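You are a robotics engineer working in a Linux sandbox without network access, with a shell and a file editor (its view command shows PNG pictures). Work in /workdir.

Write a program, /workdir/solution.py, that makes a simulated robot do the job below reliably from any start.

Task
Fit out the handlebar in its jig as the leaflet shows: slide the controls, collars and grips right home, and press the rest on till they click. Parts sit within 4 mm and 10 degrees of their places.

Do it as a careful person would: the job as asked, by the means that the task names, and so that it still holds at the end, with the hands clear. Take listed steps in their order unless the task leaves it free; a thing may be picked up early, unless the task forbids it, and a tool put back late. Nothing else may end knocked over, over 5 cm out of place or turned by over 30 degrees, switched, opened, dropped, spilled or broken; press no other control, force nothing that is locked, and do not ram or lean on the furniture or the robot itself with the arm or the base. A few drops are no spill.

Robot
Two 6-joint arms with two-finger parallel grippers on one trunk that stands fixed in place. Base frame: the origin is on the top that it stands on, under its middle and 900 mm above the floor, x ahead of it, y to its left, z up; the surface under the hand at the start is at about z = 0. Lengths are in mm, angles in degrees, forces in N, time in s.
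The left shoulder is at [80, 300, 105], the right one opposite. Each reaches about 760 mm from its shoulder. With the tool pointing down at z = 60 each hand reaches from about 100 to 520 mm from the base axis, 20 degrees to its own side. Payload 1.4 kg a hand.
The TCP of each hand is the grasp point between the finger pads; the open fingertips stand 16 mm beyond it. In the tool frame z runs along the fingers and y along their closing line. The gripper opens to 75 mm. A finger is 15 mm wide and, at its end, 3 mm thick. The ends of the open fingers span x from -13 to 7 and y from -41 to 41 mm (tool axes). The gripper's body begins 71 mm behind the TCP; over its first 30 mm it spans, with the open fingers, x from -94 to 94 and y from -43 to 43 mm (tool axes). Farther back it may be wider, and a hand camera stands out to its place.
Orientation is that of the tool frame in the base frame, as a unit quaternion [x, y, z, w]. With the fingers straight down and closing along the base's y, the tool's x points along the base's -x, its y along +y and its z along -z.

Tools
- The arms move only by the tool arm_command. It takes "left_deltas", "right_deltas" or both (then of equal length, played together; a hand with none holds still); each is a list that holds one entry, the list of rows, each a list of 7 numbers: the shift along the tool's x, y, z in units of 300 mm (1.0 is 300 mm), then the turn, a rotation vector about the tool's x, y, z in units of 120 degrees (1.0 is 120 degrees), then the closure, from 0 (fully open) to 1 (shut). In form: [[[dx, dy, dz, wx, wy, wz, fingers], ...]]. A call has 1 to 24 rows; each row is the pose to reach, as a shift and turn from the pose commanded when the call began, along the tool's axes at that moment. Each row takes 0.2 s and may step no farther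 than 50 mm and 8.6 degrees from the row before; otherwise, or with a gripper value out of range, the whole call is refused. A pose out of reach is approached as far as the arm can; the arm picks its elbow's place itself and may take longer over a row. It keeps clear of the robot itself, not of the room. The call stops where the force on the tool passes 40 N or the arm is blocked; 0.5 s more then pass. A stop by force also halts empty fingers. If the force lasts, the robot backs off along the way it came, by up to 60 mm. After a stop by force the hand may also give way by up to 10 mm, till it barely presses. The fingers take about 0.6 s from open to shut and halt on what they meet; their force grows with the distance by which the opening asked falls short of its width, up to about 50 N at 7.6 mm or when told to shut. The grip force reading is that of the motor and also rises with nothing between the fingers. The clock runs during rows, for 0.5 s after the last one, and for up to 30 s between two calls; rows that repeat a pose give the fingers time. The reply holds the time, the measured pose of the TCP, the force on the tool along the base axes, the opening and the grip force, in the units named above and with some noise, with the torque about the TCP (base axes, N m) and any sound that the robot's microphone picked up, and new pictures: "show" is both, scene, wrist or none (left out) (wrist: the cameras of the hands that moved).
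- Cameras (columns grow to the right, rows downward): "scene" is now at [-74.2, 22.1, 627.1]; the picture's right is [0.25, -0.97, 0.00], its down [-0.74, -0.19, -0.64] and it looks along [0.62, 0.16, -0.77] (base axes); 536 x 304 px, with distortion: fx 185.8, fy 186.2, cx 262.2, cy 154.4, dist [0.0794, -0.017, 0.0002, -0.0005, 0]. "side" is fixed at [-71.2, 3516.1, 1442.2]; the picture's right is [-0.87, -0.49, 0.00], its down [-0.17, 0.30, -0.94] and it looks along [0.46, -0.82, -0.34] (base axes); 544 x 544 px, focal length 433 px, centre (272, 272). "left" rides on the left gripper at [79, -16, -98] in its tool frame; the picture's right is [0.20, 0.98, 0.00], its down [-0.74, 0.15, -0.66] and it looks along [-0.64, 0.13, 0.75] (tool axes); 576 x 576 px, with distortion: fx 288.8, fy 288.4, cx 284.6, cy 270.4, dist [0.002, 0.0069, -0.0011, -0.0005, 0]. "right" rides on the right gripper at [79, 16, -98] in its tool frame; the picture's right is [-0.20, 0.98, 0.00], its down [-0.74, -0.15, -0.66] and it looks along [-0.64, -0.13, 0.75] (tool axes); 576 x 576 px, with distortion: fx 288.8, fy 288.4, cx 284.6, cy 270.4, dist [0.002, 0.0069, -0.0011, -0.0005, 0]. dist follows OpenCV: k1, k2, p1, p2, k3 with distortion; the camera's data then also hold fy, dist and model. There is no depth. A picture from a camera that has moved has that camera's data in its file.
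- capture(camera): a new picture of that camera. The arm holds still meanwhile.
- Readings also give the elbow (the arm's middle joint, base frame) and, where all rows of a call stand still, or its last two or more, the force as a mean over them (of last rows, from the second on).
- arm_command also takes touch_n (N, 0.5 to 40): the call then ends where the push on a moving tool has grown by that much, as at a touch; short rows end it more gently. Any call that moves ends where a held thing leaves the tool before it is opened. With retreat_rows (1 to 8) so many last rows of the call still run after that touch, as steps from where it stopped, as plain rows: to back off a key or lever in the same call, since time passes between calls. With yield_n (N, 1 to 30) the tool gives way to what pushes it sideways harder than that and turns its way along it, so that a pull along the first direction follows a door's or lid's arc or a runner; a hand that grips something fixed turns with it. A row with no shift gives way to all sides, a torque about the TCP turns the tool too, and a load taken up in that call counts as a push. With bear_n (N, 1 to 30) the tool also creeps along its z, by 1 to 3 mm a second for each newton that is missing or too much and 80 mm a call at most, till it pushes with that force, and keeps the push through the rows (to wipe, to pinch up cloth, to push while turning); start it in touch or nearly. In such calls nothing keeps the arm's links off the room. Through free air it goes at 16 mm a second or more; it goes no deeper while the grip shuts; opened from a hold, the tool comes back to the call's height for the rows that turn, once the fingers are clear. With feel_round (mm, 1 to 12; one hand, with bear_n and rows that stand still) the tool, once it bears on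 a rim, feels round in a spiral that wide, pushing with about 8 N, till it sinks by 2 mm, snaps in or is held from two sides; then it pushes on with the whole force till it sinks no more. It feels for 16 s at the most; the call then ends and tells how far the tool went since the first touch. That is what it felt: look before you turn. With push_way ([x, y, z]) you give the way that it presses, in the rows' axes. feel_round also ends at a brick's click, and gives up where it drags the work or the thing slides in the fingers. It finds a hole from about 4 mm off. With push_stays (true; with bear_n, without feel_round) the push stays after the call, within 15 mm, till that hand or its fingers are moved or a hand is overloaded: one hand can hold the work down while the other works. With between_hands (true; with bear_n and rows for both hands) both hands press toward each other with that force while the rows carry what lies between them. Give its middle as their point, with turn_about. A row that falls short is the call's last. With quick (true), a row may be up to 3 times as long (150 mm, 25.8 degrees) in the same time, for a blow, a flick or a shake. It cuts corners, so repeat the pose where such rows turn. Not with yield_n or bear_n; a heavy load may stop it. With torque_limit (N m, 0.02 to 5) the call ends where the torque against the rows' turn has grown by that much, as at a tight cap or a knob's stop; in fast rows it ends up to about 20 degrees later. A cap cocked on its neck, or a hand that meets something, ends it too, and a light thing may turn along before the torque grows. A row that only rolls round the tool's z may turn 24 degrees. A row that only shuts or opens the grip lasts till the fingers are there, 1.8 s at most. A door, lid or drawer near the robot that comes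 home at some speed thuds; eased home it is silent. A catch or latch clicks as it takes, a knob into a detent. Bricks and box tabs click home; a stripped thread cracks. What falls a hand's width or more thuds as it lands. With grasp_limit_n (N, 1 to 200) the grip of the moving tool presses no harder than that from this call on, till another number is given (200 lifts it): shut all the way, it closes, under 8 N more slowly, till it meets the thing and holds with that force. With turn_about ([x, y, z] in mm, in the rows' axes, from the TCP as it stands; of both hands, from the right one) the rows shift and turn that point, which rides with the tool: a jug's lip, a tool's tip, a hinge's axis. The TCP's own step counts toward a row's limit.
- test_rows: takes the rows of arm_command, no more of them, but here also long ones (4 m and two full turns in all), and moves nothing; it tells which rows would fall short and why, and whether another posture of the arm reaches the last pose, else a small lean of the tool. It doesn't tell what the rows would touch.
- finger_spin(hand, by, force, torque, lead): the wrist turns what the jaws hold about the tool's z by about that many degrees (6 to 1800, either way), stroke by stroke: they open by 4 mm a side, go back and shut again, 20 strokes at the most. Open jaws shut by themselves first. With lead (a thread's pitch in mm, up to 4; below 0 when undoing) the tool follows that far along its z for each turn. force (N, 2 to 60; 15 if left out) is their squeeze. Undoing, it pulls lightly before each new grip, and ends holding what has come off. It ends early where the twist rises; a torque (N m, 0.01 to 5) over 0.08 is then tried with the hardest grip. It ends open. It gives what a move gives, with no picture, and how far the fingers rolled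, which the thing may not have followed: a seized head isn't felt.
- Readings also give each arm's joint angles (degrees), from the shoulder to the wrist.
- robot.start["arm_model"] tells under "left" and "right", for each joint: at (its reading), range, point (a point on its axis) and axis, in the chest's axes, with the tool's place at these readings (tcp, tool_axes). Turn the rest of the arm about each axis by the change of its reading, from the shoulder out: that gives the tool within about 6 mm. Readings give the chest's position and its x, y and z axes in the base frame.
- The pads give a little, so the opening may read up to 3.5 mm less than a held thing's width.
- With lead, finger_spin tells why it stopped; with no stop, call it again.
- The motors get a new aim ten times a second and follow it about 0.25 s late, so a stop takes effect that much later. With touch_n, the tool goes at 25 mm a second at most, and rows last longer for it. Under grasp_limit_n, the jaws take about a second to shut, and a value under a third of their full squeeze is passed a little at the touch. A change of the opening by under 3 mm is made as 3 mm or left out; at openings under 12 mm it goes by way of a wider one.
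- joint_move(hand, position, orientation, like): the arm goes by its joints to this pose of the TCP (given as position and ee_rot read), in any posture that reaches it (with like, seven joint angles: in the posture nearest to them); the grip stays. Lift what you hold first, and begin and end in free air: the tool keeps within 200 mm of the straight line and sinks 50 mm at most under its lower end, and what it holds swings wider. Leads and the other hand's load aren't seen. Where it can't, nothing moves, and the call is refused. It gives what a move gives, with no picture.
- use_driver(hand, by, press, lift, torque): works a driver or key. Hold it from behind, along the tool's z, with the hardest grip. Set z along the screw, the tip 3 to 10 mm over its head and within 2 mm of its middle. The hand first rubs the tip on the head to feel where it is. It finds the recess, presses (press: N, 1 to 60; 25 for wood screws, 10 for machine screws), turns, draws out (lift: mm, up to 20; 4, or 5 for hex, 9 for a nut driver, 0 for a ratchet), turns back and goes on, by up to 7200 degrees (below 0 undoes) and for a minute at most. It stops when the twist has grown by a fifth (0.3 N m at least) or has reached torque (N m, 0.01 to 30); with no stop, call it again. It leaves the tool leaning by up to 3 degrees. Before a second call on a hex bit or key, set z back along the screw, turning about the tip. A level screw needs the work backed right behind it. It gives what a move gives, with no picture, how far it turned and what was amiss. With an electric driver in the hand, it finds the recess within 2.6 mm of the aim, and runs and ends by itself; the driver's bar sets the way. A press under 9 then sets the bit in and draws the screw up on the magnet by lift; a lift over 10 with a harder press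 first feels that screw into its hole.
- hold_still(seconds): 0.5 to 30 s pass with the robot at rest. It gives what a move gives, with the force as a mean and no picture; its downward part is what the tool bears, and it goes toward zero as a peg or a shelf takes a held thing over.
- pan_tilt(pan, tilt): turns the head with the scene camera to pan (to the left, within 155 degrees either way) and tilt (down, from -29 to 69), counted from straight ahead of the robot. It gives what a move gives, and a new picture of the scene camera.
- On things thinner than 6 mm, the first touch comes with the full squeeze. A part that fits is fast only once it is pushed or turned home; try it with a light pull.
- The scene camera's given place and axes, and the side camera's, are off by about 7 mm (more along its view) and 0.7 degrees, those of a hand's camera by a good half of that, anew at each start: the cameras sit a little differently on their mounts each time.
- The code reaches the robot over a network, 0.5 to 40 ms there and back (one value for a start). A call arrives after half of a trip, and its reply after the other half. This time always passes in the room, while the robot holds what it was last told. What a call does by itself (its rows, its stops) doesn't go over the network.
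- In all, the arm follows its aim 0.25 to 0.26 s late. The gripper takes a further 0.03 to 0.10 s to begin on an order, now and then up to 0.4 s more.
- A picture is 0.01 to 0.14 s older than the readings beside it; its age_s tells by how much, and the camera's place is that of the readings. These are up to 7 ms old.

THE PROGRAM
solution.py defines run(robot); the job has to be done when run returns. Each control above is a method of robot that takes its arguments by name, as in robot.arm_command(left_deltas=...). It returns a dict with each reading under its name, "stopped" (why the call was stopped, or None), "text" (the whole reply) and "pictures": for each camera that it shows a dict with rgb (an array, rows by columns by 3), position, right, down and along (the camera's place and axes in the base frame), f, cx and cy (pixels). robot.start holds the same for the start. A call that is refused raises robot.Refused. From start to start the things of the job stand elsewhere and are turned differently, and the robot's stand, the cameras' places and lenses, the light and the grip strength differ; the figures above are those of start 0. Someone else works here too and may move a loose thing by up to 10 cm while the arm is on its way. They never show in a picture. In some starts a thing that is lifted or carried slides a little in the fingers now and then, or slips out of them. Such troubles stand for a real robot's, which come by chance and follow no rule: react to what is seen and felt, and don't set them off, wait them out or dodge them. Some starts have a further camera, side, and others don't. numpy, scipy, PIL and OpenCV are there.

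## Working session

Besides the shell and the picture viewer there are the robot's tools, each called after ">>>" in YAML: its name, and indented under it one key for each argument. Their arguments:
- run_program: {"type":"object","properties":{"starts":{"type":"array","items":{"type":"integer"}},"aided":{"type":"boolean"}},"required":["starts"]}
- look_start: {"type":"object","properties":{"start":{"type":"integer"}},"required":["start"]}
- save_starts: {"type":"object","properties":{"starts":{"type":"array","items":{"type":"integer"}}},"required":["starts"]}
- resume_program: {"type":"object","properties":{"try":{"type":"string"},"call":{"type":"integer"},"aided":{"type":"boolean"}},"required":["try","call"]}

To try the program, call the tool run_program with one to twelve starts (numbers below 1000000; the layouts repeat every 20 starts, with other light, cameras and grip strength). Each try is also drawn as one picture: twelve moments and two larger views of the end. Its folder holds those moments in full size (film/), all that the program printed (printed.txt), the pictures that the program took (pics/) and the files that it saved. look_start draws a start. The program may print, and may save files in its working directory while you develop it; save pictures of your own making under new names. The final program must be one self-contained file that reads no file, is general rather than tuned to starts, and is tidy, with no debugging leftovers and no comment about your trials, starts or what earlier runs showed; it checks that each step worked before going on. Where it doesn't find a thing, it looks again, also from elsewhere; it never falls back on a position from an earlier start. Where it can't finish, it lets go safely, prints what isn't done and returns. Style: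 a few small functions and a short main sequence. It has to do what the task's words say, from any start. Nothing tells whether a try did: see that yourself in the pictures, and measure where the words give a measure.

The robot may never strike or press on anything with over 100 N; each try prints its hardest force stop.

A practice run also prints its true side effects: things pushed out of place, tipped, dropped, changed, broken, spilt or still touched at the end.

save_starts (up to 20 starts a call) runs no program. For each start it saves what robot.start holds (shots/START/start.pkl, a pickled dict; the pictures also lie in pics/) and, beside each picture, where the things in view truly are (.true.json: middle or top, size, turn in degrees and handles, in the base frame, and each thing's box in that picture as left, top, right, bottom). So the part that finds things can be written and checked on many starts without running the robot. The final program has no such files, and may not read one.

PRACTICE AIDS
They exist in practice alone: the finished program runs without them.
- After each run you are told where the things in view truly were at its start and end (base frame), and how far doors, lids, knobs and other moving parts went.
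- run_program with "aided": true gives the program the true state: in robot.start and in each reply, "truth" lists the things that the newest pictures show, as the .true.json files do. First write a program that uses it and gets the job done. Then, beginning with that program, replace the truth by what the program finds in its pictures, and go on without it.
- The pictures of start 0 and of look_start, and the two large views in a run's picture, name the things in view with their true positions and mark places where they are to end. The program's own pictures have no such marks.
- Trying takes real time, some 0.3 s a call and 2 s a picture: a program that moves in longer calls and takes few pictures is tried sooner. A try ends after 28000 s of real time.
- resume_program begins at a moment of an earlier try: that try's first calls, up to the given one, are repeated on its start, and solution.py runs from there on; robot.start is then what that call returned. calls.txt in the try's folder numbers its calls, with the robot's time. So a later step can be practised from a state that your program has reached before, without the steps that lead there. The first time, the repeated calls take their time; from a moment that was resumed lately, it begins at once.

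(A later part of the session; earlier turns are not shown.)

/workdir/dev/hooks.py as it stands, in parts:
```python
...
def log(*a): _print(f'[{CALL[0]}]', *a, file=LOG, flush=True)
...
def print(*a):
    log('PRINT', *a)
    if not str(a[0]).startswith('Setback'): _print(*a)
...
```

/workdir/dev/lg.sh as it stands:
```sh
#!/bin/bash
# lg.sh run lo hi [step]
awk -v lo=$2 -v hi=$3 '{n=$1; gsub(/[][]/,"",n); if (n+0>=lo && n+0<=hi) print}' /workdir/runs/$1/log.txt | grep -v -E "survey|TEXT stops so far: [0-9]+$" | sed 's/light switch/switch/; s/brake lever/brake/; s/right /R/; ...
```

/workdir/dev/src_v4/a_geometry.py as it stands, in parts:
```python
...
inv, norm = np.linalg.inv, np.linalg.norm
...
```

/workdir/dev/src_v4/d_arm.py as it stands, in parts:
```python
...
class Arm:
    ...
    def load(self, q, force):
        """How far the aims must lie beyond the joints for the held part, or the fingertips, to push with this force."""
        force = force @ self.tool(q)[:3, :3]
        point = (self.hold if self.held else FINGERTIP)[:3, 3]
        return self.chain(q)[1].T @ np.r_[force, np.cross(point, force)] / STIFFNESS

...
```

```bash
cd /workdir; for s in 32 34 39 40 44 45 48 49 51; do grep -h -E "PLAN (display|cover|key|lamp|right signal|left signal)" runs/017_start$s/log.txt | awk '!s[$3 $4]++' | sed 's/ t [0-9.]* / /; s/\[[0-9]*\] PLAN//; s/lean //; s/yaw //' | tr '\n' '|'; echo; done; n=$(grep "PLAN key" runs/017_start51/log.txt | head -1 | sed 's/^\[\([0-9]*\)\].*/\1/'); dev/lg.sh 017_start51 $((n)) $((n+75)) | grep -v "TEXT joint F"
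```

```text
 display left 20 [-90, -90] 49.6| cover right 20 [0, 0] 53.8| key right 20 [30, 0] 13.6| lamp left 20 [-90, -90] 32| right signal right 10 [90, 90] 19.2| left signal right 30 [30, 90] 19.2|
 display left 20 [-90, -90] 49.6| cover right 20 [0, 0] 53.8| key right 20 [30, 0] 13.6| lamp left 20 [-91, -90] 32| right signal right 20 [60, 60] 19.2| left signal right 30 [30, 90] 19.2|
 display left 20 [-91, -90] 49.6| cover right 20 [1, 0] 53.8| key right 20 [30, 0] 13.6| lamp left 20 [-89, -90] 32| right signal right 10 [90, 90] 19.2| left signal right 30 [30, 30] 19.2|
 display left 30 [-90, -90] 49.6| cover right 20 [90, 90] 63.8| key right 20 [30, 30] 13.6| lamp left 20 [-90, -90] 32| right signal right 20 [60, 60] 19.2| left signal right 30 [30, 90] 19.2|
 display left 20 [-91, -90] 49.6| cover right 20 [0, 0] 53.8| key right 20 [30, 0] 13.6| lamp left 20 [-90, -90] 32| right signal right 10 [90, 90] 19.2| left signal right 30 [30, 90] 19.2|
 display left 20 [-91, -90] 49.6| cover right 20 [0, 0] 53.8| key right 20 [30, 0] 13.6| lamp left 20 [-91, -90] 32| right signal right 10 [90, 90] 19.2| left signal right 30 [30, 30] 19.2|
 display left 20 [-90, -90] 49.6| cover right 20 [0, 0] 53.8| key right 20 [30, 0] 13.6| lamp left 20 [-88, -90] 32| right signal right 10 [90, 90] 19.2| left signal right 30 [30, 90] 19.2|
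 display left 30 [-89, -90] 49.6| cover right 20 [0, 0] 53.8| key right 20 [30, 0] 13.6| lamp left 20 [-89, -90] 32| right signal right 10 [90, 90] 19.2| left signal right 30 [30, 90] 19.2|
 display left 20 [-91, -90] 49.6| cover right 20 [1, 0] 53.8| key right 20 [30, 0] 13.6| key left 10 [-30, -30] 0|
[404] seen cover q j64 87 rel [0.2 0.1 0.5 -0.2 -0.1 -0.2] tcp [-8.5 -2.7 64.7] f [-1.9 -4.5 -2.3] op 64.1 d [-2.2 -0.1 0.3] -90 t 0
[404] >> pick
[404] PLAN key Rt 800.8 lean 20 [30, 0] 13.6
[406] seen key q 80 rel [150. -243.4 -93.9 -0. -0.1 29.3] tcp [-4.1 0.2 58.6] f [-0.4 -0.2 2.2] op 29.3 d [-2. -0.6 0.6] -90 t 0
[409] seen key q 86 rel [150.9 -243.6 -93.5 -0. -0. 29.9] tcp [-6.2 -2.1 24.4] f [-0.4 -0.2 2.1] op 29.3 d [-2.9 -0.4 0.2] -90 t 0
[412] held key q 62 52 rel [149.8 -244.1 -63.2 -0.1 0.5 29.7] tcp [-6. -2.7 23.7] f [0.3 0.3 -2.4] op 12.5 d [-3.8 -0.9 -1.1] -90 t 1
[414] held key q j60 61 63 rel [-1.4 -0.3 33.7 1.3 -0.4 0.2] tcp [-6. -2.6 23.8] f [0.9 1.1 1.9] op 12.5 d [-4.6 -0.5 1. ] -119 t 1
[414] >> insert
[416] held key q j49 j49 42 45 rel [-4.2 0.1 14.1 5.1 5.8 0.4] tcp [-6. -2.6 23.8] f [0.7 3.8 1.8] op 12.5 d [-4.5 0.6 -0.3] -119 t 7
[418] held key q j58 47 49 rel [-4.3 0.9 12.4 5.5 6. 0.1] tcp [-6. -2.1 24. ] f [0.9 0.8 -0.6] op 12.5 d [-4.4 -0.2 1.5] -119 t 7
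[420] held key q j59 52 45 rel [-2.2 1.5 14.1 5.6 5.7 0.2] tcp [-6. -2. 24.1] f [1.4 1.1 1.8] op 12.5 d [-4.5 0.2 1.8] -119 t 7
[424] held key q j59 64 38 rel [4.7 -1.6 -1. -0.9 -0.4 -0. ] tcp [-6. -2.8 23.6] f [-0.4 1.7 4.5] op 12.5 d [-6.6 0.4 2.8] -120 t 1
[424] >> press
[432] >> let_go
[437] seen key q j64 63 rel [0.3 0.8 2.4 -0.8 -1.8 -0.1] tcp [-3. -8.6 64.4] f [-0.4 -4.5 -3.2] op 23.5 d [-2.1 -0.9 -0.7] -120 t 0
[437] PRINT Setback: the key is not home.
[437] >> recover
[441] >> pick
[441] PLAN key Lt 876.7 lean 10 [-30, -30] 0
[443] seen key q j66 84 rel [-1.1 1.4 3.8 -0.8 -1.1 0.4] tcp [1.4 0.8 64.8] f [-1.4 2.9 -2. ] op 0.0 d [-0.8 -1.5 -2.1] -120 t 0
[446] seen key q j59 79 rel [-1.7 1.5 4. -0.8 -1.1 0.6] tcp [-2.5 -1.4 34. ] f [1.4 -2.2 1.8] op 0.0 d [-0.2 -1.6 -2.3] -120 t 0
[449] held key q j61 17 36 rel [-1.8 -0.7 37.2 -1. -1.1 0.5] tcp [-2.5 0.3 34. ] f [-1.6 2.1 -2.5] op 0.0 d [-0. 0.5 -35.5] -120 t 0
[451] held key q j58 22 70 rel [-10.4 5.4 16.6 0.7 0.5 -0.5] tcp [8.5 1.5 44.2] f [-0.3 -0.5 1.9] op 0.0 d [8.4 -5.3 -14.9] -120 t 0
[451] >> insert
[453] held key q j53 62 70 rel [-6.9 2.4 12.5 -5.2 5.6 -0.2] tcp [13.1 0.4 47.2] f [-1. 0.4 0.5] op 0.0 d [4.2 -3.1 -10.6] -120 t 0
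[455] held key q j56 21 70 rel [-5.3 1.7 10.4 -5. 5.2 -0.2] tcp [20.3 -1.4 51.7] f [0.2 -0.6 0.4] op 0.0 d [2.7 -2.3 -8.5] -120 t 0
[457] held key q j63 62 72 rel [-5. 2.2 11.3 -5.5 5.4 0.2] tcp [25.5 -2.6 54.4] f [-0.1 -0.5 -0.8] op 0.0 d [2.4 -2.8 -9.5] -120 t 0
[459] held key q j70 62 67 rel [-4.9 0.4 11.1 -5.8 5.8 -0.1] tcp [29.2 -4.6 56. ] f [-0.1 0.9 -0.6] op 0.0 d [2.2 -1.1 -9.2] -120 t 0
[464] held key q j61 10 45 rel [3. 1.7 -4.1 2.4 -1.5 -0.3] tcp [29.6 3.9 57. ] f [-0.2 -0.3 -0.5] op 0.0 d [-4.8 -1.4 5.8] -120 t 0
[464] >> press
[472] >> let_go
[477] seen key q j61 75 rel [-0.3 -0. 1.8 -0. 0.2 -0. ] tcp [34.3 2.3 75.6] f [-1.9 2.7 -2.3] op 0.0 d [-1.7 0. -0. ] -120 t 0
[477] PRINT Setback: the key is not home.
[477] >> recover
```

```bash
cd /workdir; export OMP_NUM_THREADS=1 OPENBLAS_NUM_THREADS=1; python dev/rp.py /tmp/a.png 1.6 3 -f 017_start51:406:130,180,450,500 :409 :414 :420 :424 :437
```

```text
(no output)
```

View /tmp/a.png

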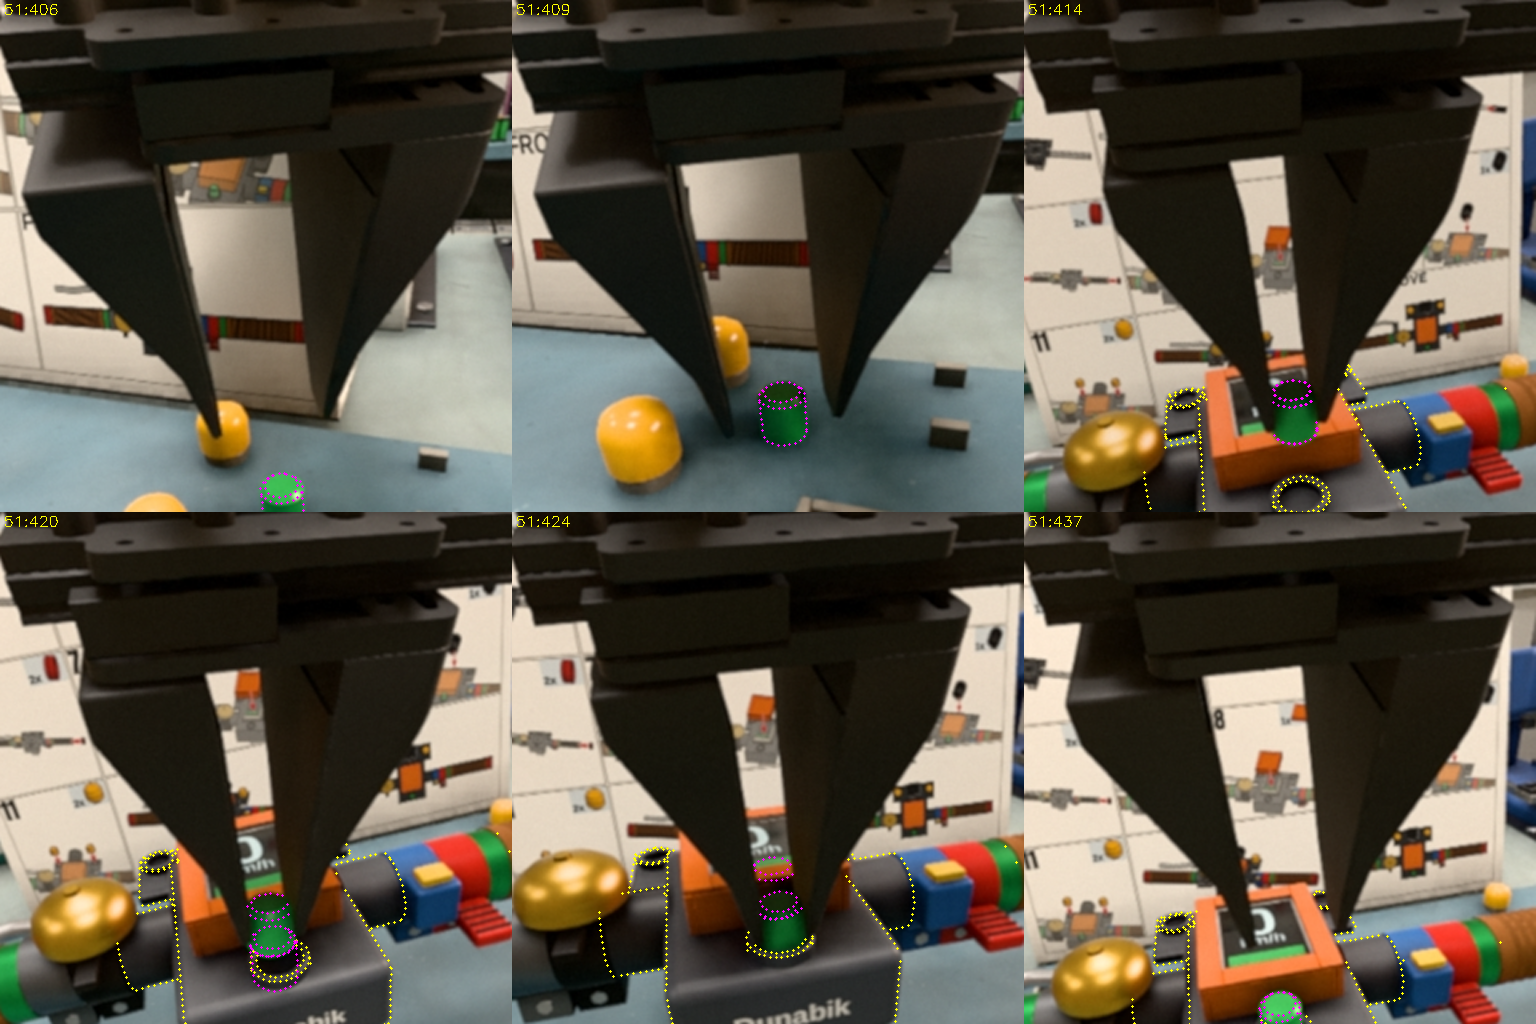

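```bash
cd /workdir; export OMP_NUM_THREADS=1 OPENBLAS_NUM_THREADS=1; cat > dev/t40.py <<'E'
# t40.py run side key lo hi : per call tool reading, force, opening, truth of a part
import pickle,sys,numpy as np
np.set_printoptions(precision=1,suppress=True,linewidth=220,floatmode='fixed')
rec=pickle.load(open(f'/workdir/runs/{sys.argv[1]}/rec.pkl','rb'))['rec']; side,key=sys.argv[2:4]
for i in range(int(sys.argv[4]),int(sys.argv[5])+1):
    n,k,r=rec[i-1]
    t=[(x['centre'],x['yaw'],x['tilt']) for x in r.get('truth') or [] if key in x['name']]
    print(i,n[:3],len(k.get(side+'_deltas',[[]])[0]),'P' if k.get('show') else ' ',np.array(r[side+'_position']),'F',np.array(r[side+'_force']),'M',r[side+'_moment'],'op',r[side+'_opening'],r.get('heard') or '',(r['stopped'] or '')[-40:],t if k.get('show') else '')
E
python dev/t40.py 017_start51 right key 419 438;  n=$(grep "PLAN key" runs/017_start48/log.txt | head -1 | sed 's/^\[\([0-9]*\)\].*/\1/'); python dev/t40.py 017_start48 right key $((n+10)) $((n+32))
```

```text
419 arm 18   [197.8  77.3 149.2] F [-0.1  2.3  1.1] M [0.0, 0.03, 0.02] op 12.5   
420 arm 2 P [197.8  77.3 149.2] F [1.4 1.1 1.8] M [-0.01, 0.02, 0.02] op 12.5   [([204.0, 71.0, 129.0], -119.0, 7)]
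421 arm 5   [197.5  76.3 139.3] F [0.5 3.3 4.3] M [-0.09, 0.0, 0.03] op 12.5   
422 arm 20   [203.8  72.8 138.1] F [-1.3  1.3  2.1] M [0.0, 0.04, -0.03] op 12.5   
423 arm 21   [199.8  77.0 134.5] F [-0.2  2.6  3.5] M [0.0, -0.02, 0.01] op 12.5   
424 arm 2 P [199.8  77.0 134.5] F [-0.4  1.7  4.5] M [0.02, 0.04, -0.02] op 12.5   [([208.0, 69.0, 115.0], -120.0, 1)]
425 arm 6   [198.4  77.7 133.1] F [-0.8  1.2  8.1] M [0.0, -0.01, -0.02] op 12.5   
426 arm 5   [197.4  77.7 132.1] F [ 0.1 -0.7 12.2] M [0.02, 0.0, -0.02] op 12.5   
427 arm 5   [196.7  77.7 131.1] F [ 0.4 -0.9 18.3] M [0.04, -0.03, 0.01] op 12.5   
428 arm 5   [196.2  77.0 128.9] F [-0.8 -1.5 23.5] M [0.09, -0.03, 0.01] op 12.5   
429 arm 5   [195.8  76.7 124.3] F [-1.3 -1.7 28.0] M [0.16, -0.04, -0.01] op 12.5   
430 arm 5   [195.3  77.3 123.2] F [-0.6 -0.7 34.3] M [0.18, -0.02, 0.02] op 12.5   
431 arm 9   [197.7  78.4 134.1] F [1.4 1.9 6.6] M [0.07, 0.05, -0.01] op 12.5   
432 arm 3   [199.2  77.9 134.5] F [1.1 0.5 2.3] M [-0.01, 0.03, -0.02] op 12.5   
433 joi 0   [199.0  78.0 134.5] F [ 0.2 -0.8  1.6] M [-0.01, 0.05, -0.02] op 12.5   
434 arm 3   [199.0  75.2 134.9] F [ 1.0 -1.6  2.2] M [0.01, 0.04, -0.02] op 23.5   
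435 joi 0   [198.9  75.1 135.0] F [-0.6 -1.0  0.3] M [0.02, 0.01, -0.01] op 23.5   
436 arm 9   [193.6  72.9 176.4] F [-0.8 -4.9 -2.8] M [0.04, 0.0, 0.07] op 23.5   
437 arm 2 P [193.5  72.9 176.5] F [-0.4 -4.5 -3.2] M [0.04, 0.06, 0.05] op 23.5   [([208.0, 70.0, 115.0], -120.0, 0)]
438 joi 0   [193.9  72.8 176.8] F [-0.4  0.1  0.5] M [0.0, -0.01, 0.01] op 23.5   
441 arm 2 P [193.9  77.4 168.4] F [0.2 1.9 1.6] M [0.01, 0.07, 0.03] op 13.0   [([209.0, 69.0, 148.0], -120.0, 1)]
442 arm 8   [194.0  80.5 146.5] F [2.0 4.0 1.6] M [-0.04, 0.07, 0.06] op 13.0   
443 arm 2 P [193.9  80.5 146.5] F [1.5 3.7 1.3] M [-0.04, 0.04, 0.03] op 13.0   [([211.0, 73.0, 125.0], -120.0, 7)]
444 arm 18   [192.5  77.6 148.5] F [-0.6 -1.1  0.0] M [0.01, -0.03, 0.02] op 13.0   
445 arm 2 P [192.5  77.7 148.6] F [ 0.5 -0.6 -0.9] M [0.03, 0.0, 0.01] op 13.0   [([209.0, 71.0, 128.0], -120.0, 8)]
446 arm 18   [192.8  78.7 150.1] F [ 0.2 -0.9  0.5] M [-0.02, 0.01, -0.01] op 13.0   
447 arm 2 P [192.8  78.7 150.2] F [0.2 0.4 0.0] M [0.05, 0.0, 0.01] op 13.0   [([209.0, 72.0, 129.0], -120.0, 8)]
448 arm 6   [190.6  79.2 140.0] F [1.8 3.2 2.9] M [-0.06, 0.0, -0.01] op 13.0   
449 arm 21   [187.7  74.0 138.9] F [ 1.5 -0.6  1.5] M [0.05, -0.05, 0.03] op 13.0   
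450 arm 21   [193.1  76.7 136.5] F [ 0.8 -0.3  1.9] M [-0.06, -0.09, -0.03] op 13.0   
451 arm 2 P [193.1  76.7 136.5] F [ 0.8 -1.0  2.3] M [-0.02, -0.06, -0.01] op 13.0   [([209.0, 69.0, 117.0], -120.0, 2)]
452 arm 5   [192.4  78.8 132.4] F [ 0.9 -0.4  6.3] M [0.05, 0.01, 0.01] op 13.0 snap  
453 arm 4   [194.1  78.5 133.8] F [0.4 1.0 0.0] M [0.03, 0.03, -0.04] op 13.0   
454 arm 3   [194.3  78.5 133.9] F [-0.1 -0.1  0.8] M [0.07, 0.07, -0.02] op 13.0   
455 joi 0   [194.3  78.5 133.7] F [ 0.9 -0.2 -0.3] M [0.04, 0.12, -0.01] op 13.0   
456 arm 3   [194.4  78.5 133.7] F [ 0.5  0.4 -0.9] M [-0.02, 0.02, 0.01] op 23.9   
457 joi 0   [194.4  78.5 133.7] F [0.3 0.1 0.0] M [-0.02, 0.02, 0.01] op 23.9   
458 arm 9   [189.0  76.8 173.4] F [-1.1 -5.6 -3.1] M [0.05, 0.03, 0.0] op 23.9   
459 arm 2 P [188.9  76.7 173.8] F [-0.6 -5.5 -2.0] M [0.03, 0.0, 0.01] op 23.9   [([210.0, 70.0, 114.0], -120.0, 0)]
460 arm 19   [ 237.3 -356.8  183.1] F [-1.3  0.8 -2.4] M [-0.04, 0.07, -0.03] op 23.9   
461 arm 0   [ 237.7 -357.0  183.5] F [-0.5  0.0 -1.2] M [0.0, 0.06, -0.04] op 23.9   
462 arm 0 P [ 237.8 -357.0  183.6] F [-0.8  1.0 -1.6] M [-0.03, 0.06, -0.06] op 23.9   [([210.0, 70.0, 114.0], -120.0, 0)]
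463 arm 0   [ 237.8 -357.2  183.5] F [-0.7  1.0 -1.7] M [0.02, 0.01, -0.04] op 23.9   
```

```bash
cd /workdir; dev/lg.sh 017_start51 478 760 | grep -v "TEXT joint F" | grep -E "PLAN|seen|PRINT|>> (press|insert)|snap|held" | cut -c1-150 | head -60
```

```text
[480] PLAN key Lt 949.0 lean 10 [-30, -30] 0
[482] seen key q j63 73 rel [-0.8 1.2 3.2 -1.3 -1.1 1.8] tcp [4. 0.1 68.1] f [2. -2.3 1.4] op 0.0 d [-1. -1.4 -1.5] -120 t 0
[485] seen key q j58 76 rel [-1.4 1.4 3.4 -1.3 -1.1 1.9] tcp [-3.2 -1.6 34. ] f [3.2 -2. 1.6] op 0.0 d [-0.5 -1.6 -1.7] -120 t 0
[488] held key q j62 11 57 rel [-16.2 6.5 23.3 -1.7 -2.2 1.9] tcp [13. 1.5 46.6] f [-1. 1.7 -3. ] op 0.0 d [14.5 -6.8 -21.6] -120 t 0
[490] held key q j58 32 63 rel [-9.5 3.8 19.2 0.5 1.3 -0.1] tcp [20.8 1.2 52.9] f [-1.4 2.1 -2.7] op 0.0 d [7.3 -3.7 -17.5] -120 t 0
[490] >> insert
[492] held key q j64 57 65 rel [-5.4 1.4 12.7 -5.6 5.5 0. ] tcp [25.4 0.4 55.2] f [1.6 -3.2 2.1] op 0.0 d [2.7 -2. -10.8] -120 t 0
[494] held key q j65 55 72 rel [-5.2 1. 12.9 -5.5 5.4 -0. ] tcp [30.2 -0.7 57.4] f [-0.9 -0.9 0.9] op 0.0 d [2.6 -1.7 -11.1] -120 t 0
[496] held key q j59 62 65 rel [-5.1 0.7 13.1 -5.6 5.6 -0.1] tcp [34.3 -1.8 59.1] f [0.7 -0.7 1.1] op 0.0 d [2.4 -1.4 -11.3] -120 t 0
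[498] held key q j64 55 59 rel [-4.8 0.5 13.7 -5.8 5.4 -0.2] tcp [37.9 -2.6 60.4] f [-0.5 -0.6 -0.9] op 0.0 d [2.2 -1.2 -11.9] -120 t 0
[503] held key q j68 14 41 rel [8.7 6.6 -4.3 1.8 -1.2 0.3] tcp [37.9 -2.6 60.4] f [1. -0.6 0. ] op 0.0 d [-10.5 -6.3 6. ] -120 t 0
[503] >> insert
[505] held key q j61 70 77 rel [-4.6 1.4 13.6 3.9 4.8 -0.1] tcp [41.3 -2.6 61.7] f [-2.6 2.8 -3.3] op 0.0 d [2. -1. -11.8] -120 t 0
[507] held key q j61 77 77 rel [-4.1 1.3 12. 3.8 4.7 -0.3] tcp [43.2 -2.8 62.4] f [-0.5 -0.2 -0.9] op 0.0 d [1.6 -0.9 -10.2] -120 t 0
[509] held key q j64 70 71 rel [-4. 1. 13.1 3.4 4.2 -0. ] tcp [47.5 -3.2 63.7] f [-0.1 0.2 -1. ] op 0.0 d [1.5 -0.5 -11.3] -120 t 0
[511] held key q j63 71 75 rel [-3.2 0.9 11.2 3.4 4. -0.1] tcp [50.5 -3.3 64.5] f [-0.9 -0.7 -1.7] op 0.0 d [0.7 -0.5 -9.4] -120 t 0
[516] held key q j59 15 45 rel [3.3 0.5 -11.3 -1.9 -2.1 0.8] tcp [66.3 -8.2 67.6] f [-0.1 -0.5 0.7] op 0.0 d [-5. -0.7 13.1] -120 t 0
[516] >> press
[529] PRINT Setback: the key is not home.
[532] PLAN key Lt 1059.7 lean 10 [-30, -30] 0
[534] seen key q j62 65 rel [0.6 -0.4 1.8 -0.3 -1.4 0.3] tcp [-0.8 3.1 66.6] f [2. -1.3 1.5] op 0.0 d [-2.5 0.3 -0.1] -119 t 0
[537] seen key q j53 85 rel [-1.1 0. 3. -1.3 -0.5 0.1] tcp [-0.9 -0.3 32.4] f [2.1 -1.6 1.3] op 0.0 d [-0.8 -0.2 -1.3] -119 t 0
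[539] seen key q j57 60 rel [-0.9 0.2 3.6 -0.8 -1.2 0.1] tcp [-2.3 -0.6 34.2] f [0. -2.7 0.5] op 0.0 d [-0.9 -0.3 -1.9] -119 t 0
[542] held key q j58 16 59 rel [-15.4 6.1 22.9 -1.7 -2.2 -0.3] tcp [13.8 3. 46.8] f [-2. 2. -2.7] op 0.0 d [13.6 -6.4 -21.2] -119 t 0
[544] held key q j61 18 67 rel [-8.7 3.7 19. 0.6 1.4 0.2] tcp [22.8 4.9 53.7] f [-2.2 1.9 -1.4] op 0.0 d [6.5 -3.6 -17.2] -119 t 0
[544] >> insert
[546] held key q j66 72 68 rel [-4.5 1.1 10.7 -5.2 5.7 0.1] tcp [27.6 5.1 56.1] f [1.9 -2.3 1.7] op 0.0 d [1.8 -1.7 -8.9] -119 t 0
[548] held key q j58 62 67 rel [-4.7 0.9 12.1 -5.6 5.4 0.1] tcp [31.4 4. 57.8] f [0.1 0.2 -0.7] op 0.0 d [2.1 -1.6 -10.2] -119 t 0
[550] held key q j61 60 63 rel [-5.2 0.8 14. -5.9 5.8 0.1] tcp [34.8 2.1 59.1] f [-0.1 0. -0.6] op 0.0 d [2.5 -1.5 -12.1] -119 t 0
[552] held key q j66 62 63 rel [-5. 0.7 13.8 -5.6 5.9 0.1] tcp [37.3 1.1 59.9] f [-0.4 1.3 -0.4] op 0.0 d [2.3 -1.4 -11.9] -119 t 0
[557] held key q j69 6 42 rel [10.5 6.4 -5.1 1.8 -1. 0.2] tcp [37.3 1.1 59.9] f [0.6 0.7 -1. ] op 0.0 d [-12.3 -6.2 6.8] -119 t 0
[557] >> insert
[559] held key q j69 55 61 rel [-4.8 0.5 14.8 -5.7 5.5 0.1] tcp [41.8 0.1 61.5] f [-0.4 -1.4 -1. ] op 0.0 d [2.1 -1.2 -12.9] -119 t 0
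[561] held key q j65 57 60 rel [-4.4 0.3 14.7 -5.9 5.4 -0. ] tcp [45.7 -0.7 62.7] f [0.5 -0.5 0.4] op 0.0 d [1.7 -1. -12.8] -119 t 0
[563] held key q j69 57 61 rel [-4.2 0.1 14.4 -5.6 5.8 0. ] tcp [47.7 -1. 63.3] f [0. 0.2 -1.2] op 0.0 d [1.5 -0.7 -12.6] -119 t 0
[565] held key q j66 63 73 rel [-3.7 -0.2 12.7 -5.6 5.8 -0. ] tcp [50.4 -1.4 64.1] f [-1.3 -0.2 -1.3] op 0.0 d [1. -0.4 -10.8] -119 t 0
[570] held key q j59 6 43 rel [11.5 5.5 -5.9 1.5 -1.2 -0.2] tcp [50.4 -1.4 64.1] f [0.8 0. -0.1] op 0.0 d [-13.3 -5.3 7.6] -119 t 0
[570] >> insert
[572] held key q j62 57 70 rel [-2.5 1.2 13.1 5.1 -5.6 0.3] tcp [54.4 1. 65.4] f [-1.2 3.7 -3. ] op 0.0 d [1.2 -0.5 -11.3] -119 t 0
[574] held key q j58 60 62 rel [-2.1 1.2 13.2 5.6 -5.6 -0.3] tcp [56.5 2.9 66.1] f [0.4 0.2 -0.6] op 0.0 d [0.8 -0.6 -11.3] -119 t 0
[576] held key q j55 65 65 rel [-2.2 1.1 14.1 5.7 -5.7 -0.2] tcp [59. 3.8 66.7] f [-0.4 -0.7 -0.1] op 0.0 d [0.9 -0.4 -12.2] -119 t 0
[578] held key q j57 61 66 rel [-1.9 1.2 14.1 5.9 -5.7 -0.2] tcp [61.5 5.9 67.3] f [0.6 -0.5 0.2] op 0.0 d [0.6 -0.5 -12.2] -119 t 0
[583] held key q j56 17 47 rel [0.9 -0. -5.2 -1.2 0.3 0.3] tcp [65.1 -2.4 67. ] f [-1.3 0.7 -1.7] op 0.0 d [-3. -0.1 6.9] -119 t 0
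[583] >> press
[596] PRINT Setback: the key is not home.
[599] PLAN key Lt 1204.5 lean 10 [-30, -30] 0
[601] seen key q j65 70 rel [0. -0.5 1.8 -0.5 -0.7 0.2] tcp [-1. 4.3 71.4] f [2.1 -2.2 2.7] op 0.0 d [-1.9 -0.6 -0.1] -119 t 0
[604] seen key q j56 65 rel [-1. 0. 2.6 -1.3 -0.5 0.1] tcp [-2.1 -0.7 34.3] f [2.5 -2.3 1.9] op 0.0 d [-0.9 -1.2 -0.9] -119 t 0
[606] held key q j56 70 72 rel [-1.1 -0.1 2.8 -1.4 -0.7 0.2] tcp [-2.4 -0.6 34. ] f [2.9 -0.6 1.1] op 0.0 d [-0.8 -1.1 -1.1] -119 t 0
[606] >> press
[619] seen key q j63 77 rel [0.6 0. 1.7 -1.1 -1.2 0.1] tcp [-12.4 -0.3 73. ] f [-1.6 2.3 -2. ] op 0.0 d [-1.5 -0.2 0.1] -117 t 0
[619] PRINT Setback: the key is not home.
[622] PLAN key Lt 1238.3 lean 10 [-30, -30] 0
[624] seen key q j60 77 rel [-0.4 0.4 3.2 -0.6 -1. 0.2] tcp [-3.3 0.4 64.7] f [-0.4 -1.6 0.5] op 0.0 d [-0.4 -0.5 -1.5] -117 t 0
[626] seen key q j58 75 rel [-1.2 0.9 3.3 -0.7 -1. 0.3] tcp [-2.2 -0.2 34.2] f [1.9 -1.9 1.6] op 0.0 d [0.3 -1. -1.6] -117 t 0
[629] held key q j56 10 56 rel [8. 9. 41.5 -0.8 -0.4 0.1] tcp [-6.2 -12. 29. ] f [-1.5 2.8 -2.3] op 0.0 d [-8.9 -9.1 -39.8] -117 t 0
[631] held key q j58 11 70 rel [-10.6 3.2 14.1 0.4 0.7 0.1] tcp [3.5 -9. 39.5] f [0.5 1. 1.2] op 0.0 d [9.5 -3.2 -12.4] -117 t 0
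[631] >> insert
[633] held key q j62 72 88 rel [-7.9 3.8 13.4 5.8 5.6 -0.7] tcp [8. -8. 43.1] f [-1.6 1.9 -1.7] op 0.0 d [6.3 -3.1 -11.5] -117 t 0
[635] held key q j66 72 80 rel [-7.3 3.5 12.9 5.7 5.5 -0.3] tcp [11.4 -7.8 45.5] f [-0.6 1.1 -1. ] op 0.0 d [5.6 -2.8 -11. ] -117 t 0
```

```bash
cd /workdir; export OMP_NUM_THREADS=1 OPENBLAS_NUM_THREADS=1; python dev/t40.py 017_start51 left key 604 619; python dev/rp.py /tmp/a.png 2 3 -f 017_start51:604:170,220,420,440 :606 :619
```

```text
604 arm 2 P [204.3  70.9 144.0] F [ 2.5 -2.3  1.9] M [0.01, 0.08, -0.01] op 0.0   [([208.0, 69.0, 115.0], -119.0, 0)]
605 arm 3   [204.2  70.9 144.0] F [ 2.0 -2.3  2.1] M [0.02, 0.08, 0.02] op 0.0   
606 arm 2 P [204.2  70.9 143.9] F [ 2.9 -0.6  1.1] M [0.0, 0.06, -0.02] op 0.0   [([208.0, 69.0, 115.0], -119.0, 0)]
607 arm 6   [201.0  74.3 138.4] F [ 1.7 -1.0  7.9] M [-0.01, 0.0, -0.06] op 0.0   
608 arm 5   [199.6  74.9 137.2] F [ 1.0 -1.2 16.0] M [-0.01, -0.05, -0.04] op 0.0   
609 arm 4   [199.3  75.1 137.0] F [ 1.9 -0.9 19.9] M [-0.03, -0.03, -0.06] op 0.0   
610 arm 4   [198.1  76.2 134.6] F [ 2.0  0.4 23.0] M [-0.04, -0.02, -0.03] op 0.0   
611 arm 4   [197.7  76.4 132.1] F [ 1.0  0.1 27.5] M [-0.06, -0.11, -0.03] op 0.0   
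612 arm 4   [197.2  76.6 131.6] F [ 0.7 -0.8 34.5] M [-0.06, -0.12, -0.03] op 0.0   
613 arm 7   [198.8  75.3 138.0] F [ 0.5 -0.9  5.7] M [-0.01, 0.0, 0.0] op 0.0   
614 arm 3   [200.6  74.8 139.7] F [ 1.7 -1.3  2.7] M [0.0, 0.02, -0.02] op 0.0   
615 joi 0   [200.8  74.9 139.6] F [-0.3 -0.8  0.8] M [0.02, 0.0, 0.03] op 0.0   
616 arm 3   [200.8  74.8 139.7] F [0.7 0.1 1.2] M [0.03, 0.02, -0.02] op 0.0   
617 joi 0   [200.9  74.8 139.7] F [0.1 0.0 0.4] M [0.01, 0.04, 0.01] op 0.0   
618 arm 9   [196.9  77.0 180.2] F [-0.9  2.2 -2.5] M [-0.06, 0.02, -0.05] op 0.0   
619 arm 2 P [196.9  76.9 180.3] F [-1.6  2.3 -2.0] M [-0.09, -0.04, -0.03] op 0.0   [([209.0, 70.0, 115.0], -117.0, 0)]
```

View /tmp/a.png

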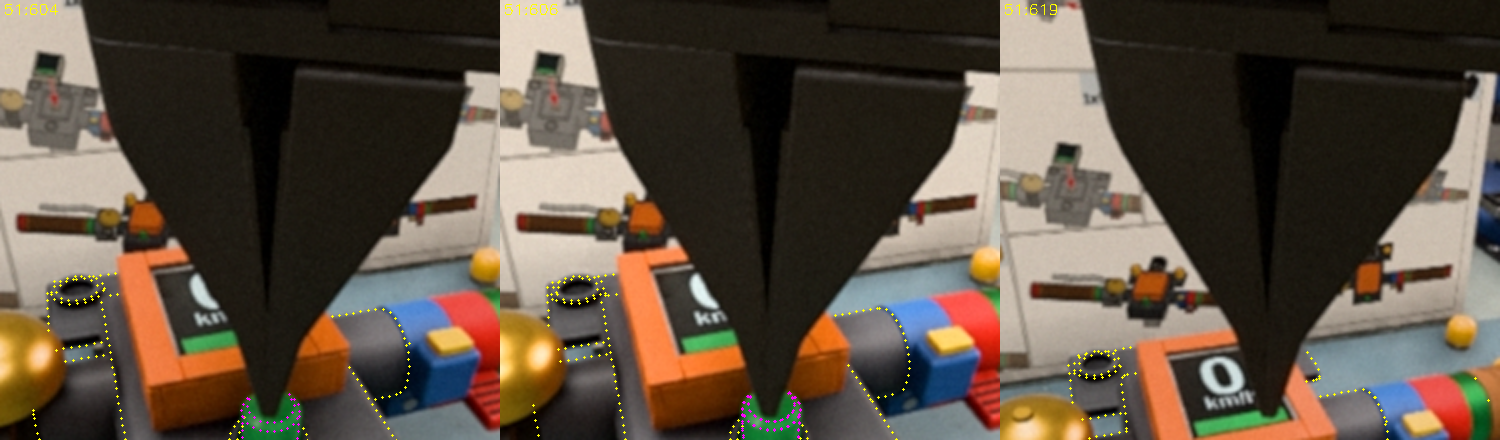

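```bash
cd /workdir; export OMP_NUM_THREADS=1 OPENBLAS_NUM_THREADS=1; cat > dev/t41.py <<'E'
import pickle,sys,glob,numpy as np
for d in sorted(glob.glob('/workdir/runs/01[2347]_start*/rec.pkl')):
    rec=pickle.load(open(d,'rb'))['rec']; T={}
    for n,k,r in rec:
        for x in r.get('truth') or []: T[x['name']]=x
    names=[n for n in T if any(s in n for s in ('key','signal'))]
    o=[f"{n[-8:]} {[int(v) for v in T[n]['centre']]} y{T[n]['yaw']:.0f} t{T[n]['tilt']}" for n in sorted(names) if T[n]['centre'][2]>90]
    c=[f"{n[-7:]} {[int(v) for v in T[n]['centre']]}" for n in T if 'cover' in n and T[n]['centre'][2]>90]
    if o: print(d[14:25],' | '.join(c+o))
print(T[names[0]]); print(list(T))
E
python dev/t41.py
```

```text
012_start20 y cover [256, 70, 115] | ower key [211, 72, 115] y-67 t58
012_start21 y cover [257, 70, 115] | ower key [210, 70, 115] y-147 t0
012_start22 y cover [256, 70, 115] | ower key [210, 70, 114] y-88 t0 | n signal [317, 112, 102] y-91 t0
012_start24 y cover [256, 70, 116] | ower key [210, 70, 114] y-89 t0
012_start25 y cover [256, 70, 115] | ower key [210, 70, 114] y-89 t0
012_start27 y cover [256, 70, 115] | n signal [316, 112, 103] y-85 t0
012_start28 y cover [256, 70, 115] | ower key [210, 70, 114] y-89 t0
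012_start29 y cover [256, 70, 115] | ower key [210, 70, 114] y-90 t0
012_start30 y cover [256, 70, 115] | ower key [210, 70, 114] y-89 t0
014_start34 y cover [256, 70, 115] | ower key [210, 70, 114] y-91 t0
014_start35 y cover [256, 70, 115] | ower key [210, 70, 114] y-91 t0
014_start40 y cover [256, 71, 115] | ower key [210, 70, 114] y-90 t0
017_start32 y cover [272, -55, 115] | ower key [226, -56, 114] y-120 t0
017_start34 y cover [253, 70, 115] | ower key [207, 71, 114] y-121 t0 | n signal [314, 112, 102] y-37 t0
017_start39 y cover [256, 69, 115] | ower key [210, 69, 114] y-120 t0 | n signal [317, 111, 102] y-92 t0
017_start40 y cover [256, 70, 115] | ower key [210, 69, 114] y-89 t0 | n signal [316, 113, 102] y-29 t0
017_start44 y cover [256, 70, 115] | ower key [210, 70, 114] y-121 t0
017_start45 y cover [256, 69, 115] | ower key [210, 69, 114] y-120 t0
017_start48 y cover [256, 70, 115] | ower key [210, 70, 114] y-119 t0 | n signal [317, 112, 102] y-31 t0
017_start49 y cover [256, 70, 115] | ower key [210, 70, 114] y-120 t0 | n signal [317, 112, 102] y-30 t0
017_start51 y cover [254, 70, 115] | ower key [209, 70, 115] y-117 t0
{'name': 'power key', 'centre': [209.0, 70.0, 115.0], 'size': [14.0, 14.0, 15.0], 'yaw': -117.0, 'tilt': 0, 'foot_top_z': [107.0, 122.0]}
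['brass bell', 'hand brake lever', 'light switch', 'thumb throttle', 'grip collar', 'ribbed grip', 'bar end cap', 'speed display', 'display cover', 'power key', 'front lamp', 'turn signal']
```

```bash
cd /workdir; export OMP_NUM_THREADS=1 OPENBLAS_NUM_THREADS=1; cat > dev/t42.py <<'E'
# force step at which each part snapped (reading before / ramp index)
import pickle,sys,glob,re,numpy as np
for d in sorted(glob.glob(f'/workdir/runs/{sys.argv[1]}_start*')):
    rec=pickle.load(open(d+'/rec.pkl','rb'))['rec']; o=[]; part=None
    for l in open(d+'/log.txt'):
        m=re.match(r'\[(\d+)\] PLAN (.*) (left|right) t.* ([\d.]+)$',l.strip())
        if m: part,side,w=m[2],m[3],float(m[4])
        m=re.match(r'\[(\d+)\] >> press',l)
        if m:
            c=int(m[1]); F=[]; s=''
            for i in range(c,min(c+12,len(rec))):
                n,k,r=rec[i]
                if k.get('show'): break
                f=np.linalg.norm(r[side+'_force'])
                if 'snap' in str(r.get('heard')): s+='%.0f<%s '%(max(F,default=0),'*'*str(r.get('heard')).count('snap'))
                F.append(f)
            o.append(part.replace('left ','L').replace('right ','R')[:5]+('(p)' if w==0 else '')+' '+(s or 'NO%.0f '%max(F)))
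    print(d[-2:],'| '.join(o)[:230])
E
python dev/t42.py 017; python dev/t42.py 014
```

```text
32 Lend  10<* 13<* | displ 15<* | cover 21<* | key NO6 | lamp 12<* | Rsign NO7 
34 Lend  13<** | displ 21<* | cover 13<* | key 9<* | lamp 19<* | Rsign 18<* | Lsign NO3 
39 Lend  15<** | displ 23<* | cover 14<* | key NO5 | lamp 13<* | Rsign 14<* | Lsign 23<* 
40 Lend  9<* 24<* | displ 19<* | cover 20<* | key NO5 | lamp 13<* | Rsign 10<* | Lsign 23<* 
44 Lend  16<** | displ 21<* | cover 15<* | key NO7 | lamp 18<* | Rsign 8<* | Lsign NO29 | Lsign NO31 
45 Lend  22<** | displ 13<* | cover 19<* | key NO5 | lamp 14<* | Rsign 7<* 
46 Lend  20<* 24<* 
47 
48 Lend  13<* 23<* | displ 28<* | cover 14<* | key 0<* | lamp 23<* | Rsign 13<* | Lsign 17<* 
49 Lend  14<* 18<* | displ 18<* | cover 18<* | key 7<* | lamp 14<* | Rsign 13<* | Lsign 9<* 
50 
51 Lend  19<* 25<* | displ 18<* | cover 8<* | key NO34 | key(p) NO30 | key(p) NO29 | key(p) NO29 | key(p) NO35 | key(p) NO31 
32 Lend  14<** | displ NO38 | displ 16<* 
33 Lend  20<* | Lend  NO24 | Lend  NO24 | Lend  NO25 | Lend  NO25 | Lend  NO24 
34 Lend  13<* 21<* | displ 21<* | cover 14<* | key 9<* | lamp 21<* 
35 Lend  14<* | displ 15<* | cover 19<* | key NO6 | lamp 18<* 
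36 
37 Lend  22<* | Lend  NO24 | Lend  NO23 | Lend  NO24 | Lend  NO23 | Lend  NO26 
38 
39 
40 Lend  11<* 25<* | displ NO35 | displ NO34 | displ NO33 | displ NO35 | displ 14<* | cover NO36 | cover 20<* | key 10<* | lamp 9<* 
41 
42 Lend  16<* | Lend  NO24 | Lend  NO23 | Lend  NO22 | Lend  NO23 | Lend  21<* 
43 
```

```bash
cd /workdir; export OMP_NUM_THREADS=1 OPENBLAS_NUM_THREADS=1; grep -n "PLAN key" runs/012_start21/log.txt; n=$(grep "PLAN key" runs/012_start21/log.txt | head -1 | sed 's/^\[\([0-9]*\)\].*/\1/'); python dev/t40.py 012_start21 right key $((n+8)) $((n+50)) | cut -c1-170; python - <<'E'
import pickle
for s in (32,34,39,44,45,48,49,51):
    rec=pickle.load(open(f'/workdir/runs/017_start{s}/rec.pkl','rb'))['rec']
    o=[]
    for i,(n,k,r) in enumerate(rec):
        t=[x for x in r.get('truth') or [] if 'key' in x['name']]
        if t and k.get('show') and 100<t[0]['centre'][2]<116.5 and len(o)<3: o.append((i+1,t[0]['centre'],t[0]['yaw'],t[0]['foot_top_z']))
    print(s,o)
E
```

```text
58:[80] PLAN key right t 220.8 lean 30 yaw [0, 0] 13.8
88 arm 2 P [ 349.0 -176.5   29.4] F [ 0.6 -0.3  1.8] M [0.02, 0.05, 0.0] op 26.0   [([360.0, -174.0, 20.0], -90.0, 0)]
89 arm 3   [ 349.0 -176.5   29.3] F [-0.3 -0.5  3.3] M [0.0, 0.03, 0.02] op 12.8   
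90 arm 9   [ 349.3 -175.5   55.8] F [ 1.2 -1.4 -1.8] M [0.04, -0.02, 0.07] op 12.8   
91 arm 2 P [ 349.3 -175.4   55.9] F [ 0.4 -1.1 -2.6] M [0.03, -0.01, 0.06] op 12.8   [([360.0, -174.0, 45.0], -90.0, 0)]
92 arm 19   [196.5  62.1 140.7] F [0.9 2.8 2.5] M [-0.09, 0.06, 0.03] op 12.8   
93 arm 2 P [196.5  62.1 140.6] F [0.4 2.8 1.2] M [-0.07, 0.08, 0.01] op 12.8   [([205.0, 71.0, 130.0], -90.0, 8)]
94 arm 6   [201.7  60.1 127.2] F [-0.2  2.9  2.0] M [-0.01, 0.1, 0.01] op 12.8   
95 arm 2 P [201.8  60.0 127.2] F [0.3 2.7 0.9] M [-0.01, 0.05, 0.05] op 12.8   [([210.0, 70.0, 120.0], -89.0, 17)]
96 arm 18   [205.9  59.0 127.1] F [-0.8  2.1 -0.3] M [-0.04, 0.03, -0.03] op 12.8   
97 arm 2 P [205.9  58.9 127.1] F [-0.2  2.5  0.9] M [0.01, 0.01, -0.02] op 12.8   [([214.0, 69.0, 120.0], -89.0, 18)]
98 arm 5   [206.6  58.6 125.6] F [-1.1  2.8  2.7] M [-0.03, 0.0, -0.05] op 12.8   
99 arm 19   [203.6  57.9 125.1] F [0.2 1.3 2.3] M [0.02, -0.05, 0.03] op 12.8   
100 arm 2 P [203.6  57.8 125.1] F [0.3 0.5 3.4] M [0.03, -0.06, 0.0] op 12.8   [([213.0, 68.0, 119.0], -89.0, 18)]
101 arm 22   [203.2  59.0 126.3] F [-1.4 -1.9  3.9] M [0.02, -0.17, 0.01] op 12.8   
102 arm 2 P [203.1  59.0 126.3] F [-0.9 -1.2  3.9] M [0.02, -0.19, 0.01] op 12.8   [([211.0, 69.0, 117.0], -89.0, 11)]
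103 arm 10   [205.6  58.3 132.6] F [-0.9  0.2 -2.6] M [-0.03, -0.04, -0.02] op 12.8   
104 arm 2 P [205.6  58.4 132.7] F [ 0.2  1.1 -1.4] M [-0.05, -0.02, -0.01] op 12.8   [([212.0, 68.0, 121.0], -89.0, 5)]
105 arm 18   [204.7  61.4 137.4] F [-0.4  0.4 -1.0] M [-0.02, -0.03, -0.01] op 12.8   
106 arm 2 P [204.7  61.4 137.5] F [-0.1  0.5 -0.1] M [-0.01, -0.03, 0.0] op 12.8   [([211.0, 71.0, 126.0], -90.0, 5)]
107 arm 18   [204.5  60.7 136.9] F [-0.8  1.2  0.6] M [-0.03, -0.01, -0.02] op 12.8   
108 arm 2 P [204.5  60.7 136.8] F [-0.2  2.9  1.1] M [0.01, -0.01, -0.01] op 12.8   [([211.0, 71.0, 125.0], -90.0, 5)]
109 arm 17   [205.3  59.6 134.6] F [ 0.3 -0.4 -0.6] M [-0.04, 0.0, 0.02] op 12.8   
110 arm 2 P [205.3  59.6 134.6] F [-0.8  0.4 -1.1] M [0.03, -0.03, -0.04] op 12.8   [([211.0, 70.0, 123.0], -90.0, 5)]
111 arm 4   [204.2  59.1 127.6] F [-0.4  3.1  1.7] M [-0.01, 0.0, -0.01] op 12.8   
112 arm 21   [205.3  58.4 127.2] F [-1.4  1.6  1.4] M [0.03, 0.0, 0.01] op 12.8   
113 arm 2 P [205.3  58.4 127.2] F [-2.2  1.1  1.2] M [0.03, 0.01, 0.01] op 12.8   [([210.0, 69.0, 115.0], -89.0, 4)]
114 arm 24   [202.0  60.2 124.3] F [-0.6  1.4  5.6] M [0.04, -0.01, -0.03] op 12.4   
115 arm 2   [202.0  60.2 124.3] F [-2.2  2.1  4.4] M [0.01, -0.02, -0.02] op 12.4   
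116 arm 2 P [202.0  60.2 124.3] F [-0.3  2.3  5.2] M [0.05, 0.0, -0.01] op 12.4   [([209.0, 70.0, 115.0], -89.0, 13)]
117 arm 8   [203.6  59.1 132.3] F [-1.0 -4.6 -1.7] M [0.1, 0.03, -0.02] op 12.8   
118 arm 2 P [203.6  59.2 132.3] F [-0.6 -3.5 -1.8] M [0.07, 0.03, 0.0] op 12.8   [([211.0, 68.0, 122.0], -90.0, 13)]
119 arm 17   [203.6  61.2 129.3] F [-0.7  0.7 -0.5] M [0.01, 0.03, -0.01] op 12.8   
120 arm 2 P [203.6  61.2 129.4] F [-0.4 -0.2 -0.5] M [0.0, -0.04, 0.01] op 12.8   [([211.0, 70.0, 119.0], -90.0, 13)]
121 arm 18   [205.1  59.6 131.8] F [-0.6  0.7 -0.4] M [0.01, 0.0, -0.05] op 12.8   
122 arm 2 P [205.2  59.6 131.8] F [0.3 0.8 0.7] M [-0.01, -0.02, -0.01] op 12.8   [([213.0, 69.0, 121.0], -90.0, 13)]
123 arm 3   [205.2  59.4 128.2] F [-0.3  5.2  2.1] M [-0.03, -0.06, -0.02] op 12.8   
124 arm 21   [204.9  59.9 127.6] F [0.1 1.5 2.9] M [-0.05, -0.03, -0.03] op 12.8   
125 arm 2 P [204.9  59.9 127.6] F [-0.5  0.5  2.0] M [-0.05, -0.03, 0.01] op 12.8   [([212.0, 69.0, 118.0], -90.0, 13)]
126 arm 6   [205.9  60.2 133.9] F [-0.5 -4.0 -2.1] M [0.07, -0.04, -0.02] op 12.8   
127 arm 2 P [205.9  60.2 133.9] F [-1.0 -3.5 -1.5] M [0.04, -0.04, -0.03] op 12.8   [([213.0, 70.0, 124.0], -89.0, 12)]
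128 arm 17   [204.5  59.0 132.7] F [-0.1  1.8  0.1] M [-0.04, 0.0, -0.02] op 12.8   
129 arm 2 P [204.5  59.0 132.7] F [0.4 2.8 1.3] M [-0.01, -0.03, -0.01] op 12.8   [([212.0, 68.0, 122.0], -89.0, 12)]
130 arm 18   [204.3  60.8 135.0] F [-0.5 -0.2 -0.8] M [-0.01, -0.01, -0.04] op 12.8   
32 [(446, [210.0, 70.0, 114.0], -121.0, [106.0, 121.0]), (453, [210.0, 70.0, 114.0], -121.0, [106.0, 121.0]), (456, [210.0, 70.0, 114.0], -121.0, [106.0, 121.0])]
34 [(474, [206.0, 70.0, 115.0], -121.0, [107.0, 122.0]), (483, [207.0, 71.0, 114.0], -121.0, [106.0, 121.0]), (486, [207.0, 71.0, 114.0], -121.0, [106.0, 121.0])]
39 [(514, [191.0, 55.0, 107.0], -119.0, [98.0, 115.0]), (522, [210.0, 70.0, 114.0], -120.0, [106.0, 121.0]), (529, [210.0, 69.0, 114.0], -120.0, [106.0, 121.0])]
44 [(403, [210.0, 70.0, 114.0], -121.0, [106.0, 121.0]), (410, [210.0, 70.0, 114.0], -121.0, [106.0, 121.0]), (413, [210.0, 70.0, 114.0], -121.0, [106.0, 121.0])]
45 [(428, [210.0, 70.0, 114.0], -120.0, [106.0, 121.0]), (435, [210.0, 70.0, 114.0], -120.0, [106.0, 121.0]), (438, [210.0, 70.0, 114.0], -120.0, [106.0, 121.0])]
48 [(459, [210.0, 70.0, 114.0], -120.0, [106.0, 121.0]), (462, [210.0, 70.0, 114.0], -120.0, [106.0, 121.0]), (465, [210.0, 70.0, 114.0], -120.0, [106.0, 121.0])]
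49 [(487, [210.0, 70.0, 114.0], -120.0, [106.0, 121.0]), (490, [210.0, 70.0, 114.0], -120.0, [106.0, 121.0]), (493, [210.0, 70.0, 114.0], -120.0, [106.0, 121.0])]
51 [(424, [208.0, 69.0, 115.0], -120.0, [107.0, 123.0]), (437, [208.0, 70.0, 115.0], -120.0, [107.0, 122.0]), (443, [208.0, 70.0, 115.0], -120.0, [107.0, 122.0])]
```

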